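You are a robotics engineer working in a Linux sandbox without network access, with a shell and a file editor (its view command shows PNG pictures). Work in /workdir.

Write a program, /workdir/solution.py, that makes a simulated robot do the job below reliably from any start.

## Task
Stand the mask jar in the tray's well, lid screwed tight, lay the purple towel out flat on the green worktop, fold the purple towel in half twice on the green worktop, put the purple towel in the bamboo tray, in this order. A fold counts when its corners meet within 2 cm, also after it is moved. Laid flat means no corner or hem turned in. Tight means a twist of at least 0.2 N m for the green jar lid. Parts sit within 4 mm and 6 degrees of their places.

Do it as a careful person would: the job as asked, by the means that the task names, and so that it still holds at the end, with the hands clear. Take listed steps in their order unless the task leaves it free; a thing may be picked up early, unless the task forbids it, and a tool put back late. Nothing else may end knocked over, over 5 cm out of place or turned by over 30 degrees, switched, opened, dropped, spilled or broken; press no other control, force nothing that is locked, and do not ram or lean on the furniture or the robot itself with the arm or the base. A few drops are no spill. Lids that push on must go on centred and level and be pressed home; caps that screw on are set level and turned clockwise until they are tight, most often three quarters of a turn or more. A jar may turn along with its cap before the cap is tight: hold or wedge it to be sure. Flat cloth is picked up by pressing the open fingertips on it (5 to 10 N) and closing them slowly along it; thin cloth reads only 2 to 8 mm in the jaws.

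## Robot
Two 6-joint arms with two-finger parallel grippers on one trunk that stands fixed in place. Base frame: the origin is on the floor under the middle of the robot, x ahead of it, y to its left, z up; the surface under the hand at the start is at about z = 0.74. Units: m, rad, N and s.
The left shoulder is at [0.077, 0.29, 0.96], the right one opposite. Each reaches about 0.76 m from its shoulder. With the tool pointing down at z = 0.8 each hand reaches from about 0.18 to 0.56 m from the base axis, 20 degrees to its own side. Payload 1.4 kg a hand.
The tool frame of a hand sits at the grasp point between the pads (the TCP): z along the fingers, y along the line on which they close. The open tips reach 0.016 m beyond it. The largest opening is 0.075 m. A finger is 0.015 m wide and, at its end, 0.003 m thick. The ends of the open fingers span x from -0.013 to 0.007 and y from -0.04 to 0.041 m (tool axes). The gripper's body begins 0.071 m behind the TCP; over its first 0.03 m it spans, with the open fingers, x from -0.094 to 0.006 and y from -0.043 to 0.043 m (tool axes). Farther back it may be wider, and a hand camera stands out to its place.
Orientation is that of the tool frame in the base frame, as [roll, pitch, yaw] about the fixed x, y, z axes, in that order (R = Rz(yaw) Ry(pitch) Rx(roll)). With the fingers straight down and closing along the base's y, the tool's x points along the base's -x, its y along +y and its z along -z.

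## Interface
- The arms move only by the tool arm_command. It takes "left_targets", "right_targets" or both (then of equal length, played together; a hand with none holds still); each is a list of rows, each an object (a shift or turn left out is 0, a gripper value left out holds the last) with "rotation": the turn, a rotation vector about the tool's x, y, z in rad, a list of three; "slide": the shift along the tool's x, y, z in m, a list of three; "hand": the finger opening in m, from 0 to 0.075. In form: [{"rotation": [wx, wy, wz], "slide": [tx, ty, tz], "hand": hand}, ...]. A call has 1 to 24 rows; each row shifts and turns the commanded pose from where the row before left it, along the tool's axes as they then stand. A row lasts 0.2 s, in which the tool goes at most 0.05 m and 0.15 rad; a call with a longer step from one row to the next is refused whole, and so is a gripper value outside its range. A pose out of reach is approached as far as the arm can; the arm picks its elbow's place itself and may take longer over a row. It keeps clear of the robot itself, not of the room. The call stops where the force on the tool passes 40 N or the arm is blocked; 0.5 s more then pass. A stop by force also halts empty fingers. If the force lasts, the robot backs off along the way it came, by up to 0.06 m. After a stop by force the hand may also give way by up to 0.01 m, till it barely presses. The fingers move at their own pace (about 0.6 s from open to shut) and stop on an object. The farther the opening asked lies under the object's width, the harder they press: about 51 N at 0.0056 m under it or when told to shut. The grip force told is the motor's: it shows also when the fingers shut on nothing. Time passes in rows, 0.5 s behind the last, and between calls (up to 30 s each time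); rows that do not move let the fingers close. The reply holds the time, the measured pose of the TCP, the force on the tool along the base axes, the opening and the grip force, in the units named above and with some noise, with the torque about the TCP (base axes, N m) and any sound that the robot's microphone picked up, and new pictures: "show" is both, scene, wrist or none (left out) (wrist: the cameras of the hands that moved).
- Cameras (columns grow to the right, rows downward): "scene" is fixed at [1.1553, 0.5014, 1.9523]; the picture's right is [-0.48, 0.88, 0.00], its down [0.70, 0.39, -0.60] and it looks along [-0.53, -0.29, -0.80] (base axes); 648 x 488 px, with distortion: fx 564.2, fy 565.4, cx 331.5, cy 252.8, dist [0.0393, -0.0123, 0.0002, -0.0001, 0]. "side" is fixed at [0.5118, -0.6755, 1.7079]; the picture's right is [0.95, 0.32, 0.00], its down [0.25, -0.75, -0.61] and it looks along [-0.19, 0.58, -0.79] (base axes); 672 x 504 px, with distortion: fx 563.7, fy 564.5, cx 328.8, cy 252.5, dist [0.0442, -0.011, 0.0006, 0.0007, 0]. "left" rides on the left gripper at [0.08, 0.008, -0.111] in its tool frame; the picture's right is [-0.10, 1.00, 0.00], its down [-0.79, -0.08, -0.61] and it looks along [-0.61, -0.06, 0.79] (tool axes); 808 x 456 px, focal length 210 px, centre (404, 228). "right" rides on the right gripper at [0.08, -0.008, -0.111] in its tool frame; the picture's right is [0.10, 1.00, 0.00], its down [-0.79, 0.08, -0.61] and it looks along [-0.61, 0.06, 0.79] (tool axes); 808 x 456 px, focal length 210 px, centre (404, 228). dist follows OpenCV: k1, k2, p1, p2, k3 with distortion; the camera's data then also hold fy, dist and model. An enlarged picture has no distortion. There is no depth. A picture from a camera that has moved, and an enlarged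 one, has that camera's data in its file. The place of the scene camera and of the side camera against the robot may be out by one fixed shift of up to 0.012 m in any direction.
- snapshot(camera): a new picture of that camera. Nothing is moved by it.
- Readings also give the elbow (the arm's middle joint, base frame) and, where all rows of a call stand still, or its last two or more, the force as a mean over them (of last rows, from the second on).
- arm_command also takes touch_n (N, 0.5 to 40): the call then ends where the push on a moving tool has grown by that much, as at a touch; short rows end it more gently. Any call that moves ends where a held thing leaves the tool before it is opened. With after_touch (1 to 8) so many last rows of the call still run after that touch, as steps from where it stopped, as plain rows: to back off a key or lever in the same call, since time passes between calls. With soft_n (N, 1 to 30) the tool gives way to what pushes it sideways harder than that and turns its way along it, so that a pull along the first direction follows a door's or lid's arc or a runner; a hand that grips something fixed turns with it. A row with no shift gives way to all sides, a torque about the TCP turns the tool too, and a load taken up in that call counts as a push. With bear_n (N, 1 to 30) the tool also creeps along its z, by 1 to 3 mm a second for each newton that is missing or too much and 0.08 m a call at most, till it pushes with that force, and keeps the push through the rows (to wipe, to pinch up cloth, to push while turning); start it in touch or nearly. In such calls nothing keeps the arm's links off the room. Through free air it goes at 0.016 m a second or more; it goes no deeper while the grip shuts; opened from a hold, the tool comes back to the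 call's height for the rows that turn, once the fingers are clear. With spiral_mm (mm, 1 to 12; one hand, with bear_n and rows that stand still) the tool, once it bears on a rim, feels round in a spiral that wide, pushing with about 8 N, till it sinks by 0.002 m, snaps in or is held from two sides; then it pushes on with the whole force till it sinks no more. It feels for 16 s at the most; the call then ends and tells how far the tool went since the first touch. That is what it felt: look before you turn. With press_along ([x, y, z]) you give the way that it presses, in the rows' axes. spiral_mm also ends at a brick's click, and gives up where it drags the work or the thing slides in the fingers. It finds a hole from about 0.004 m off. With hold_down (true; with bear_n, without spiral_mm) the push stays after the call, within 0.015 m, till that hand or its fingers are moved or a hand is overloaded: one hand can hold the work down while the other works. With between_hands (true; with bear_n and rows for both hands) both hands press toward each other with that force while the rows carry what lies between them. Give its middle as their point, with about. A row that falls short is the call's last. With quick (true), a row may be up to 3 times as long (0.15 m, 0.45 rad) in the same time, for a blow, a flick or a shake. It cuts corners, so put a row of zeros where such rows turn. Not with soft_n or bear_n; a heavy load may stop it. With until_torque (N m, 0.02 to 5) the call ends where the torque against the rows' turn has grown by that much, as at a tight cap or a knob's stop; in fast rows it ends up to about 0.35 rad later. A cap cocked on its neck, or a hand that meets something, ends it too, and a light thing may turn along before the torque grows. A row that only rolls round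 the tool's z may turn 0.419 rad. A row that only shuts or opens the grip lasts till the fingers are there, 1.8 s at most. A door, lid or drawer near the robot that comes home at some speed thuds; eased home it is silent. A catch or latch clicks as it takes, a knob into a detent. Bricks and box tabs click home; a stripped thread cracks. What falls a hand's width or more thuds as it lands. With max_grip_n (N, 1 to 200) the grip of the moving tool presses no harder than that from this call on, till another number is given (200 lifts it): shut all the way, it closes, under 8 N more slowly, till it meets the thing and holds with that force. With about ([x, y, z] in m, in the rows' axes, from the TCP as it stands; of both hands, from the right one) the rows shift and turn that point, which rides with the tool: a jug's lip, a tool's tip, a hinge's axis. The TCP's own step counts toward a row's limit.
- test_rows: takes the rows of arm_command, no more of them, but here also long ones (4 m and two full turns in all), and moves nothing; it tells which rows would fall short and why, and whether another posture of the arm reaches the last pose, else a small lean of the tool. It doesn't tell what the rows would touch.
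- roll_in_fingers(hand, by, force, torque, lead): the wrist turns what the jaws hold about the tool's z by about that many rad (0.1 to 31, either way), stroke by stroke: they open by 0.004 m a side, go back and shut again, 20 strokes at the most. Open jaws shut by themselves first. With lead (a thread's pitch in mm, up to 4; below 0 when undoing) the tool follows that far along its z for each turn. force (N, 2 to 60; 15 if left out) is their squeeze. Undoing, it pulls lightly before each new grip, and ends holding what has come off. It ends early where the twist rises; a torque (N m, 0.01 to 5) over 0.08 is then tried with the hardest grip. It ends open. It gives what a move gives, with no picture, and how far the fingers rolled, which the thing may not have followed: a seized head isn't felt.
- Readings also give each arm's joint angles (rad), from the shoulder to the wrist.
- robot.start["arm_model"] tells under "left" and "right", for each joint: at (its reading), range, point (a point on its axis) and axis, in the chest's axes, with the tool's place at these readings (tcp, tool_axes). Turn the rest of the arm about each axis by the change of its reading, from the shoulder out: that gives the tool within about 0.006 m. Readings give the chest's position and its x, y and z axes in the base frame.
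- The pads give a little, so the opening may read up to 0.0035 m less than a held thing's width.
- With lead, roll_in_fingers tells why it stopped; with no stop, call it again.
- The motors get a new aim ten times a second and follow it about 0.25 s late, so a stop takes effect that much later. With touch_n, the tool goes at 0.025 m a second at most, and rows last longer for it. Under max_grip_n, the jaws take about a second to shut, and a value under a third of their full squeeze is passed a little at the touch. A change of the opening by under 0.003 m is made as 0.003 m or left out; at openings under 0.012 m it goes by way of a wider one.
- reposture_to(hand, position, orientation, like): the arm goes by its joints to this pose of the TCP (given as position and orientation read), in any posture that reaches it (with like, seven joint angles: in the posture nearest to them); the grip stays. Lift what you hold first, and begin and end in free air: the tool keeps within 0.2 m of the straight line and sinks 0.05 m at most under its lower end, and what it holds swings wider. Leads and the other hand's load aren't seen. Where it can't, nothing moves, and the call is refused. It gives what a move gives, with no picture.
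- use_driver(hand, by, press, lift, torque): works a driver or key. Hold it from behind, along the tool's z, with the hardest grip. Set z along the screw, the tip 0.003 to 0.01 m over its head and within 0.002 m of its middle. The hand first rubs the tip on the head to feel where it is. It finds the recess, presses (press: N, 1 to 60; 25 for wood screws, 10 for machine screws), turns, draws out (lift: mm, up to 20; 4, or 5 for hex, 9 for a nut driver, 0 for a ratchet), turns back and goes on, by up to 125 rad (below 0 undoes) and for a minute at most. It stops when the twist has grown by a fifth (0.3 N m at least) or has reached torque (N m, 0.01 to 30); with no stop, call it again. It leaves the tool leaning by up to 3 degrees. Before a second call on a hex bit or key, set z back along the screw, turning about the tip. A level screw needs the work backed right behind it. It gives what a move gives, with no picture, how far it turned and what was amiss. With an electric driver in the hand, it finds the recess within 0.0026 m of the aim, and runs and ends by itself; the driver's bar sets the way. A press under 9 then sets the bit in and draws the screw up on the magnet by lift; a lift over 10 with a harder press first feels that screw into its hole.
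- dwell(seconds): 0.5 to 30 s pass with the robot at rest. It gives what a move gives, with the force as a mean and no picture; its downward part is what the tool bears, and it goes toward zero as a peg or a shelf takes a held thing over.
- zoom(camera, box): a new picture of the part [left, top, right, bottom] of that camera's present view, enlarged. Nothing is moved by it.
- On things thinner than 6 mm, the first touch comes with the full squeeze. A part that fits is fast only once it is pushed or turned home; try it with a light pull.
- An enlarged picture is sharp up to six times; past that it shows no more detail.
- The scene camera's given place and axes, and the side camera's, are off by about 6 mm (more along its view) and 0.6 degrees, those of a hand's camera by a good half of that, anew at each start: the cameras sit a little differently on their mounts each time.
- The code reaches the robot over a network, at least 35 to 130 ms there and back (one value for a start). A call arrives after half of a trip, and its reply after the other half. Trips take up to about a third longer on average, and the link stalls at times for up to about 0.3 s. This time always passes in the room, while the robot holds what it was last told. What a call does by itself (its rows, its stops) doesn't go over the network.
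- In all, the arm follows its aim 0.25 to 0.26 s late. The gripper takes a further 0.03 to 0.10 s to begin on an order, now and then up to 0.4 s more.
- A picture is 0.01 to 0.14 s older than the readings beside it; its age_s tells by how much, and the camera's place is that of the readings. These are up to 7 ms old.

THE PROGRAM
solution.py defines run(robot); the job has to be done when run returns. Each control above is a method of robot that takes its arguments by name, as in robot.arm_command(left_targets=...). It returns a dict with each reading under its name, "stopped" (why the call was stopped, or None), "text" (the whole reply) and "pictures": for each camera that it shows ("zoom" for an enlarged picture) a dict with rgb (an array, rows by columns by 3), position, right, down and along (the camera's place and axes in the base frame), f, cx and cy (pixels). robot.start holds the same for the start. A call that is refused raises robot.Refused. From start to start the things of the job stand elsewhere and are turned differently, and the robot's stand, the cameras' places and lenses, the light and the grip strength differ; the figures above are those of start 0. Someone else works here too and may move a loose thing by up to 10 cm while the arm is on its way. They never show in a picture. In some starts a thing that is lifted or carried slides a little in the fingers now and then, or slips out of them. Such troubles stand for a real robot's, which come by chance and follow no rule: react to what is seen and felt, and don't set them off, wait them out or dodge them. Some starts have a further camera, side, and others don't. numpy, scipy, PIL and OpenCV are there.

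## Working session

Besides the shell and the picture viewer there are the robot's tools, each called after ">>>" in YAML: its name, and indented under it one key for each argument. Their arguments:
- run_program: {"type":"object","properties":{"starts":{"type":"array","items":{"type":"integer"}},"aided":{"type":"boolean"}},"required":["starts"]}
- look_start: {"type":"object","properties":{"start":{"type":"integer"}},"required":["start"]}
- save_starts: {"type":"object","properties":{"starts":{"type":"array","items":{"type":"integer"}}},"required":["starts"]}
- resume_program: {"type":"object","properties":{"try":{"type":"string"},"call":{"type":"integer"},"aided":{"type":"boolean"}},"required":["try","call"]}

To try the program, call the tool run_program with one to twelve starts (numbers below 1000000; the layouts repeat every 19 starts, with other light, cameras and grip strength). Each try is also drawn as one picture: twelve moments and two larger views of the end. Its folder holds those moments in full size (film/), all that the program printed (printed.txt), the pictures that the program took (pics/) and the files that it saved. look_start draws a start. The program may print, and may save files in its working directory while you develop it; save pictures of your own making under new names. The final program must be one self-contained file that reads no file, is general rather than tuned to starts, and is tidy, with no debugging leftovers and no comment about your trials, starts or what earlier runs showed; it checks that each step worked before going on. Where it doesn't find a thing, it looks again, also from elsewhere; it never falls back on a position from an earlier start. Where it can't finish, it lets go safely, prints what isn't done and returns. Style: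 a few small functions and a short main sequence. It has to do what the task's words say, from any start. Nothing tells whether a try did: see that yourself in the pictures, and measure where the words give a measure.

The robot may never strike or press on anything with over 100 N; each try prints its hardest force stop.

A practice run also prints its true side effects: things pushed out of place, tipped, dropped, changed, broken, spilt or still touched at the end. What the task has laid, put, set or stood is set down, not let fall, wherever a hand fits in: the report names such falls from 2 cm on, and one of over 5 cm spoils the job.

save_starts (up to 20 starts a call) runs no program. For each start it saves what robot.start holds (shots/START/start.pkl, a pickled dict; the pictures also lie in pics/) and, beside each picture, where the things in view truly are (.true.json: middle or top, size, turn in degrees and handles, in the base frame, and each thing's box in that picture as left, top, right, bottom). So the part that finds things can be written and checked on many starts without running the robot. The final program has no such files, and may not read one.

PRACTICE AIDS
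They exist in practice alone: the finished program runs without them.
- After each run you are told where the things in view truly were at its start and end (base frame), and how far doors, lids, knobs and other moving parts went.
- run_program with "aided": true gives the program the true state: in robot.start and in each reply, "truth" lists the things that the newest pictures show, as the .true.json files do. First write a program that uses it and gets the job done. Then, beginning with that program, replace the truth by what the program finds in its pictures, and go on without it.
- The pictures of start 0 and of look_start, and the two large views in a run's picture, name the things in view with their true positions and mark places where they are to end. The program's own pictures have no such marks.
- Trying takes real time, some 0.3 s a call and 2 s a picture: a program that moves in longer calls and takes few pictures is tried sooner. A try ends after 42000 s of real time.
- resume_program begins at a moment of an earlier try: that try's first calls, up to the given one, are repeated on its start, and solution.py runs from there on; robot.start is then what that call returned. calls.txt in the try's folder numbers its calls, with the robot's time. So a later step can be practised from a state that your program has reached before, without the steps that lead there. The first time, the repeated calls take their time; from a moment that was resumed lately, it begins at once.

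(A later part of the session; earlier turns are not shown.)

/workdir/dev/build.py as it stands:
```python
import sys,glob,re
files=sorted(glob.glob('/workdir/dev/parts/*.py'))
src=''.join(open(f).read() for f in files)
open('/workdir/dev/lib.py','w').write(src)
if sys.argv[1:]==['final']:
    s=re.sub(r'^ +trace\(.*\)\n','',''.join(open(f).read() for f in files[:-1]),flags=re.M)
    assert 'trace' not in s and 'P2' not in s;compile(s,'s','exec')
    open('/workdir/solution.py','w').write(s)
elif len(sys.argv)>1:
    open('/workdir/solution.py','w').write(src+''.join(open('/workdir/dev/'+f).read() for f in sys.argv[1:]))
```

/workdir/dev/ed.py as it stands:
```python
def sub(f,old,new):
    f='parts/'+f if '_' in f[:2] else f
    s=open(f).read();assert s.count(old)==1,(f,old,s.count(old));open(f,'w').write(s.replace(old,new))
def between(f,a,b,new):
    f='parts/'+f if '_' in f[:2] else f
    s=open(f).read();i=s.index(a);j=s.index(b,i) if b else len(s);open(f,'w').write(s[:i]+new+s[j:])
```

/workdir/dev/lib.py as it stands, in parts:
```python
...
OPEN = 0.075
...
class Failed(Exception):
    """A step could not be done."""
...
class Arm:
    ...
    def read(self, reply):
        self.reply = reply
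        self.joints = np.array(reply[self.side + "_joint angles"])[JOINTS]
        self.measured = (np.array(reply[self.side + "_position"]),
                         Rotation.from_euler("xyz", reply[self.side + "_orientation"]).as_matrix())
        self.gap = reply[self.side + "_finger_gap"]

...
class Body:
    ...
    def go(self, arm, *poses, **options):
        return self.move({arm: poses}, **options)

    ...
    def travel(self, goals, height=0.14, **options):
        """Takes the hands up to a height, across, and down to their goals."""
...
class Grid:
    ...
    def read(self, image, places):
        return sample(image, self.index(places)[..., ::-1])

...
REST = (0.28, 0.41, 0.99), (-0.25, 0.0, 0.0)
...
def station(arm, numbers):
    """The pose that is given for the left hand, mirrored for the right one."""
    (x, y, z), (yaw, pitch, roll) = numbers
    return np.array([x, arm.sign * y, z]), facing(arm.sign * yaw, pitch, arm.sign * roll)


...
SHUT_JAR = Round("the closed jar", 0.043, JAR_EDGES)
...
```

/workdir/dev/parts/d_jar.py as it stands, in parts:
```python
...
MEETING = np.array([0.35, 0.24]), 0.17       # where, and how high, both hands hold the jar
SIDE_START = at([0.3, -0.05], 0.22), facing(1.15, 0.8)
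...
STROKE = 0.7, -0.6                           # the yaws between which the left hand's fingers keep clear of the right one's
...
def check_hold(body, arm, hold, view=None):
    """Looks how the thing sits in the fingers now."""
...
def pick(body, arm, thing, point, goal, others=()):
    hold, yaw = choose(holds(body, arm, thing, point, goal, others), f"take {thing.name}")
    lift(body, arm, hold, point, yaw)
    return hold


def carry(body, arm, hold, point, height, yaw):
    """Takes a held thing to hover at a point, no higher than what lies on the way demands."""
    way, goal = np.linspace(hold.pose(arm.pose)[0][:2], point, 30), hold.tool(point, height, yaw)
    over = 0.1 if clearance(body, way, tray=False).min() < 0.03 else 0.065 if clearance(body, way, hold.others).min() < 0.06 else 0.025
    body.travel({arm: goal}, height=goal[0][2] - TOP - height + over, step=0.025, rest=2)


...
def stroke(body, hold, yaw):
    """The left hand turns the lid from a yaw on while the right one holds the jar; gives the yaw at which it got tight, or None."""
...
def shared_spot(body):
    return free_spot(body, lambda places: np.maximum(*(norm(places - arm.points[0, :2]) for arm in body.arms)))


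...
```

```bash
cd /workdir/runs; for s in 336 337 338 339; do echo == $s; grep -E "TURNED|SIDE|STROKE|FAILED|side |JAR DONE|wall|  !" 146_start$s/dev.txt | cut -c1-620; done
```

```text
== 336
33 TURNED 0 F 11.5 T -0.04 rel 121 tot 0 jaryaw -78.0 dz 25 tilt 1 1
36 TURNED 172 F 9.4 T 0.09 rel 270 tot 149 jaryaw -101.0 dz 24 tilt 1 1
51 TURNED 344 F 13.7 T 0.12 rel 75 tot 314 jaryaw -107.0 dz 22 tilt 0 0
80 side r [343 236 172] [0.42 1.15 0.76] Fz 0.7 gap 52.8 l [347 241 217] [-0.0 0.01 0.7] Fz 0.7 gap 54.3
80 SIDE -0.01 rel 74 tot 313 jaryaw -82.0 dz 22 tilt 0 0
107 STROKE 0.06/0.08@316 0.10/0.07 0.09/0.07 0.07/0.06 0.06/0.04@330 0.12/0.05 0.12/0.07 0.15/0.10 0.25/0.16@342 0.18/0.20@345 0.25/0.23@348 0.35/0.29@351 0.30/0.35@354 0.33/0.29@358 0.53/0.47@360 | yaw -0.20 True rel 121 tot 360 jaryaw -82.0 dz 21 tilt 0 0 [0.01, -0.01, -0.13] [0.43, 1.14, 1.23]
124 side r [346 234 173] [0.42 1.15 0.84] Fz -0.1 gap 52.8 l [349 239 217] [-0.0 0.0 0.69] Fz 1.1 gap 54.3
124 SIDE -0.01 rel 121 tot 360 jaryaw -36.0 dz 21 tilt 1 1
130 STROKE 0.34/0.28@360 0.67/0.59@360 | yaw 0.58 True rel 121 tot 360 jaryaw -37.0 dz 21 tilt 1 1 [0.01, -0.01, 0.66] [0.44, 1.13, 1.64]
JAR DONE True rel 121 tot 360 jaryaw -79.0 dz 21 tilt 0 0
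wall 255.98237586021423 180.2
== 337
49 TURNED 0 F 15.9 T 0.02 rel 286 tot 0 jaryaw 13.0 dz 25 tilt 0 0
52 TURNED 172 F 16.5 T 0.06 rel 89 tot 163 jaryaw 5.0 dz 23 tilt 0 0
67 TURNED 344 F 16.6 T 0.08 rel 253 tot 327 jaryaw -2.0 dz 22 tilt 0 0
96 side r [345 236 170] [0.42 1.15 0.12] Fz 0.6 gap 52.8 l [351 240 218] [-0.01 0.0 0.7] Fz -0.3 gap 54.0
96 SIDE 0.01 rel 253 tot 327 jaryaw 35.0 dz 22 tilt 0 0
118 STROKE 0.07/0.05@329 0.10/0.03 0.08/0.10 0.11/0.13 0.18/0.12@342 0.23/0.14@345 0.27/0.22@348 0.26/0.25@351 0.34/0.33@354 0.32/0.30@357 0.46/0.40@360 | yaw 0.04 True rel 286 tot 360 jaryaw 34.0 dz 21 tilt 0 0 [-0.01, -0.0, 0.1] [0.44, 1.13, 1.15]
135 side r [345 234 176] [0.42 1.15 1.22] Fz 0.1 gap 53.0 l [350 236 220] [-0.0 0.0 0.69] Fz -0.2 gap 54.0
135 SIDE -0.01 rel 286 tot 360 jaryaw 67.0 dz 21 tilt 0 0
141 STROKE 0.30/0.22@360 0.56/0.47@360 | yaw 0.58 True rel 286 tot 360 jaryaw 66.0 dz 21 tilt 0 0 [0.0, -0.0, 0.66] [0.44, 1.13, 1.75]
JAR DONE True rel 286 tot 360 jaryaw -23.0 dz 21 tilt 0 0
wall 298.55302572250366 217.7
== 338
43 FAILED the jar isn't where it was seen
  ! 68 arm_command ['stopped in row 4 (left hand): the held thing left the tool; the commanded pose is now the measured one']
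68 FAILED a hand was stopped on its way
115 TURNED 0 F 13.9 T 0.06 rel 50 tot 0 jaryaw -103.0 dz 25 tilt 0 0
118 TURNED 172 F 12.1 T 0.06 rel 201 tot 151 jaryaw -123.0 dz 23 tilt 0 0
133 TURNED 344 F 16.1 T 0.1 rel 1 tot 311 jaryaw -134.0 dz 22 tilt 0 0
168 side r [346 237 179] [0.42 1.15 0.61] Fz -0.5 gap 52.8 l [349 242 219] [-0.0 -0.0 0.7] Fz -0.5 gap 53.9
168 SIDE -0.03 rel 2 tot 312 jaryaw -109.0 dz 22 tilt 0 0
197 STROKE 0.04/0.04@314 0.03/0.05 0.08/0.08 0.06/0.07 0.03/0.07@328 0.06/0.05 0.11/-0.00 0.12/0.12 0.18/0.15@341 0.18/0.18@344 0.23/0.22@347 0.30/0.26@349 0.33/0.23@352 0.38/0.31@355 0.36/0.26@359 0.70/0.63@360 | yaw -0.26 True rel 50 tot 360 jaryaw -110.0 dz 21 tilt 1 1 [0.01, -0.01, -0.18] [0.44, 1.13, 2.18]
214 side r [347 233 177] [0.42 1.15 0.74] Fz 2.0 gap 53.1 l [350 240 219] [-0.02 -0.02 0.7] Fz -0.2 gap 53.9
214 SIDE 0.00 rel 50 tot 360 jaryaw -61.0 dz 21 tilt 2 2
220 STROKE 0.37/0.25@359 0.65/0.50@359 | yaw 0.58 True rel 49 tot 359 jaryaw -63.0 dz 22 tilt 2 2 [-0.02, -0.02, 0.66] [0.44, 1.13, 2.03]
JAR DONE True rel 50 tot 360 jaryaw -155.0 dz 21 tilt 0 0
wall 429.77977561950684 326.5
== 339
32 TURNED 0 F 14.1 T 0.11 rel 231 tot 0 jaryaw -160.0 dz 25 tilt 0 0
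35 TURNED 172 F 12.8 T -0.01 rel 36 tot 165 jaryaw -166.0 dz 23 tilt 0 0
50 TURNED 344 F 12.4 T 0.06 rel 188 tot 317 jaryaw 176.0 dz 22 tilt 0 0
79 side r [344 235 172] [0.42 1.15 0.76] Fz -0.3 gap 53.0 l [348 236 216] [-0.01 -0.01 0.7] Fz -1.2 gap 54.5
79 SIDE -0.03 rel 187 tot 316 jaryaw -171.0 dz 22 tilt 0 0
105 STROKE 0.08/-0.04@319 0.05/0.07 0.08/0.05 0.10/0.04 0.10/0.09@333 0.14/0.07 0.10/0.13 0.21/0.12@342 0.20/0.16@345 0.24/0.20@348 0.31/0.26@351 0.37/0.29@354 0.31/0.30@357 0.43/0.45@360 | yaw -0.14 True rel 231 tot 360 jaryaw -172.0 dz 21 tilt 0 0 [-0.01, -0.0, -0.08] [0.44, 1.13, 1.33]
122 side r [346 234 175] [0.42 1.15 -1.98] Fz 0.9 gap 53.0 l [349 234 218] [-0.01 -0.0 0.69] Fz -0.8 gap 54.5
122 SIDE -0.03 rel 231 tot 360 jaryaw -128.0 dz 22 tilt 0 0
128 STROKE 0.37/0.29@360 0.67/0.60@360 | yaw 0.58 True rel 231 tot 360 jaryaw -130.0 dz 21 tilt 0 1 [-0.0, -0.01, 0.65] [0.45, 1.12, 2.97]
JAR DONE True rel 231 tot 360 jaryaw 139.0 dz 21 tilt 0 0
wall 264.8159945011139 181.5
```

```bash
cd /workdir/dev; cat > e_.py <<'E'
from ed import *
between("d_jar.py","def tighten(","def shared_spot(",'''def screw_tight(body, hold):
    """Turns the lid stroke by stroke till it resists, and resists again at once with the hands set differently."""
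    start, resisted = STROKE[0], False
    for _ in range(10):
        stop = stroke(body, hold, start)
        if resisted and stop is not None and start - stop < 0.4:
            return
        resisted = stop is not None
        start = STROKE[0] - 0.6 if resisted and stop > STROKE[0] - 0.45 else STROKE[0]
    raise Failed("the lid did not get tight")


def tighten(body, jar):
    """Lifts the jar by its lid and screws that tight against the other hand; gives how the jar is then held."""
    arm = body.left
    hold = pick(body, arm, SHUT_JAR, jar, MEETING)
    carry(body, arm, hold, *MEETING, STROKE[0])
    body.travel({body.right: SIDE_START}, hand=OPEN, rest=0)
    screw_tight(body, hold)
    body.go(body.right, SIDE_START, station(body.right, REST))
    check_hold(body, arm, hold)
    return hold


''')
E
python3 e_.py; python3 build.py final; python3 lint.py; ls ../runs/146_start336/*.png | head -30; python3 - <<'E'
import cv2,numpy as np
ims=[cv2.resize(cv2.imread(f'/workdir/runs/146_start336/{n}.png'),(480,360)) for n in __import__('os').popen("cd /workdir/runs/146_start336; ls g*.png h*.png | sed 's/.png//'").read().split()]
cv2.imwrite('/workdir/pics/m.png',np.vstack([np.hstack(ims[:2]),np.hstack(ims[2:4])]))
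E
sed -n 78,112p ../runs/146_start336/calls.txt | cut -c1-200
```

```text
unused globals ['run']
unused attrs set()
send UNDEFINED {'refusal'}
calibrate long 61
persist UNDEFINED {'mishap'}
1922 lines; >130: 20 max 146 functions 200
../runs/146_start336/film.png
../runs/146_start336/g125.png
../runs/146_start336/g81.png
../runs/146_start336/h108.png
../runs/146_start336/h131.png
../runs/146_start336/m1.png
../runs/146_start336/m10.png
../runs/146_start336/m11.png
../runs/146_start336/m2.png
../runs/146_start336/m3.png
../runs/146_start336/m4.png
../runs/146_start336/m5.png
../runs/146_start336/m6.png
../runs/146_start336/m7.png
../runs/146_start336/m8.png
../runs/146_start336/m9.png
78 121.1 s arm_command
79 122.5 s arm_command
80 123.7 s arm_command
81 123.8 s snapshot
82 123.8 s snapshot
83 123.9 s zoom
84 124.8 s arm_command
85 124.9 s snapshot
86 125.8 s arm_command
87 126.8 s arm_command
88 127.8 s arm_command
89 128.7 s arm_command
90 128.8 s snapshot
91 129.7 s arm_command
92 130.7 s arm_command
93 131.6 s arm_command
94 132.6 s arm_command
95 132.6 s snapshot
96 133.6 s arm_command
97 133.6 s snapshot
98 134.6 s arm_command
99 134.7 s snapshot
100 135.6 s arm_command
101 135.7 s snapshot
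102 136.6 s arm_command
103 136.7 s snapshot
104 137.6 s arm_command
105 137.7 s snapshot
106 138.6 s arm_command
107 138.7 s snapshot
108 138.7 s snapshot
109 138.8 s zoom
110 139.7 s arm_command
111 140.7 s arm_command
112 141.8 s arm_command
```

View /workdir/pics/m.png

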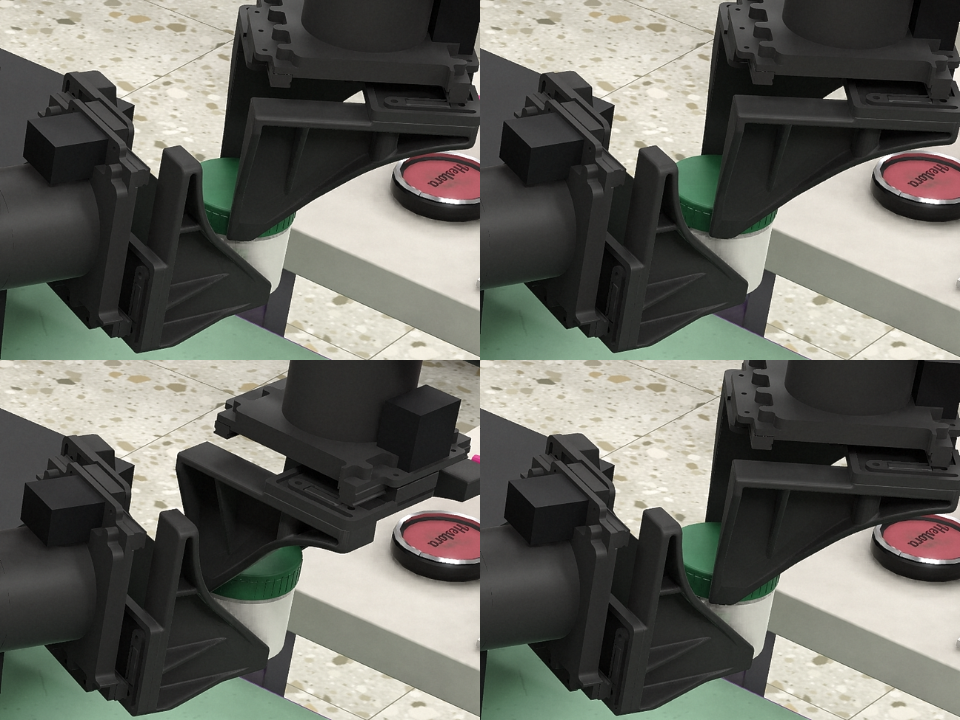

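```bash
cd /workdir/dev; python3 build.py final; python3 lint.py | tail -1; grep -c trace ../solution.py; cp -r parts parts_147
```

```text
1922 lines; >130: 20 max 146 functions 200
0
```

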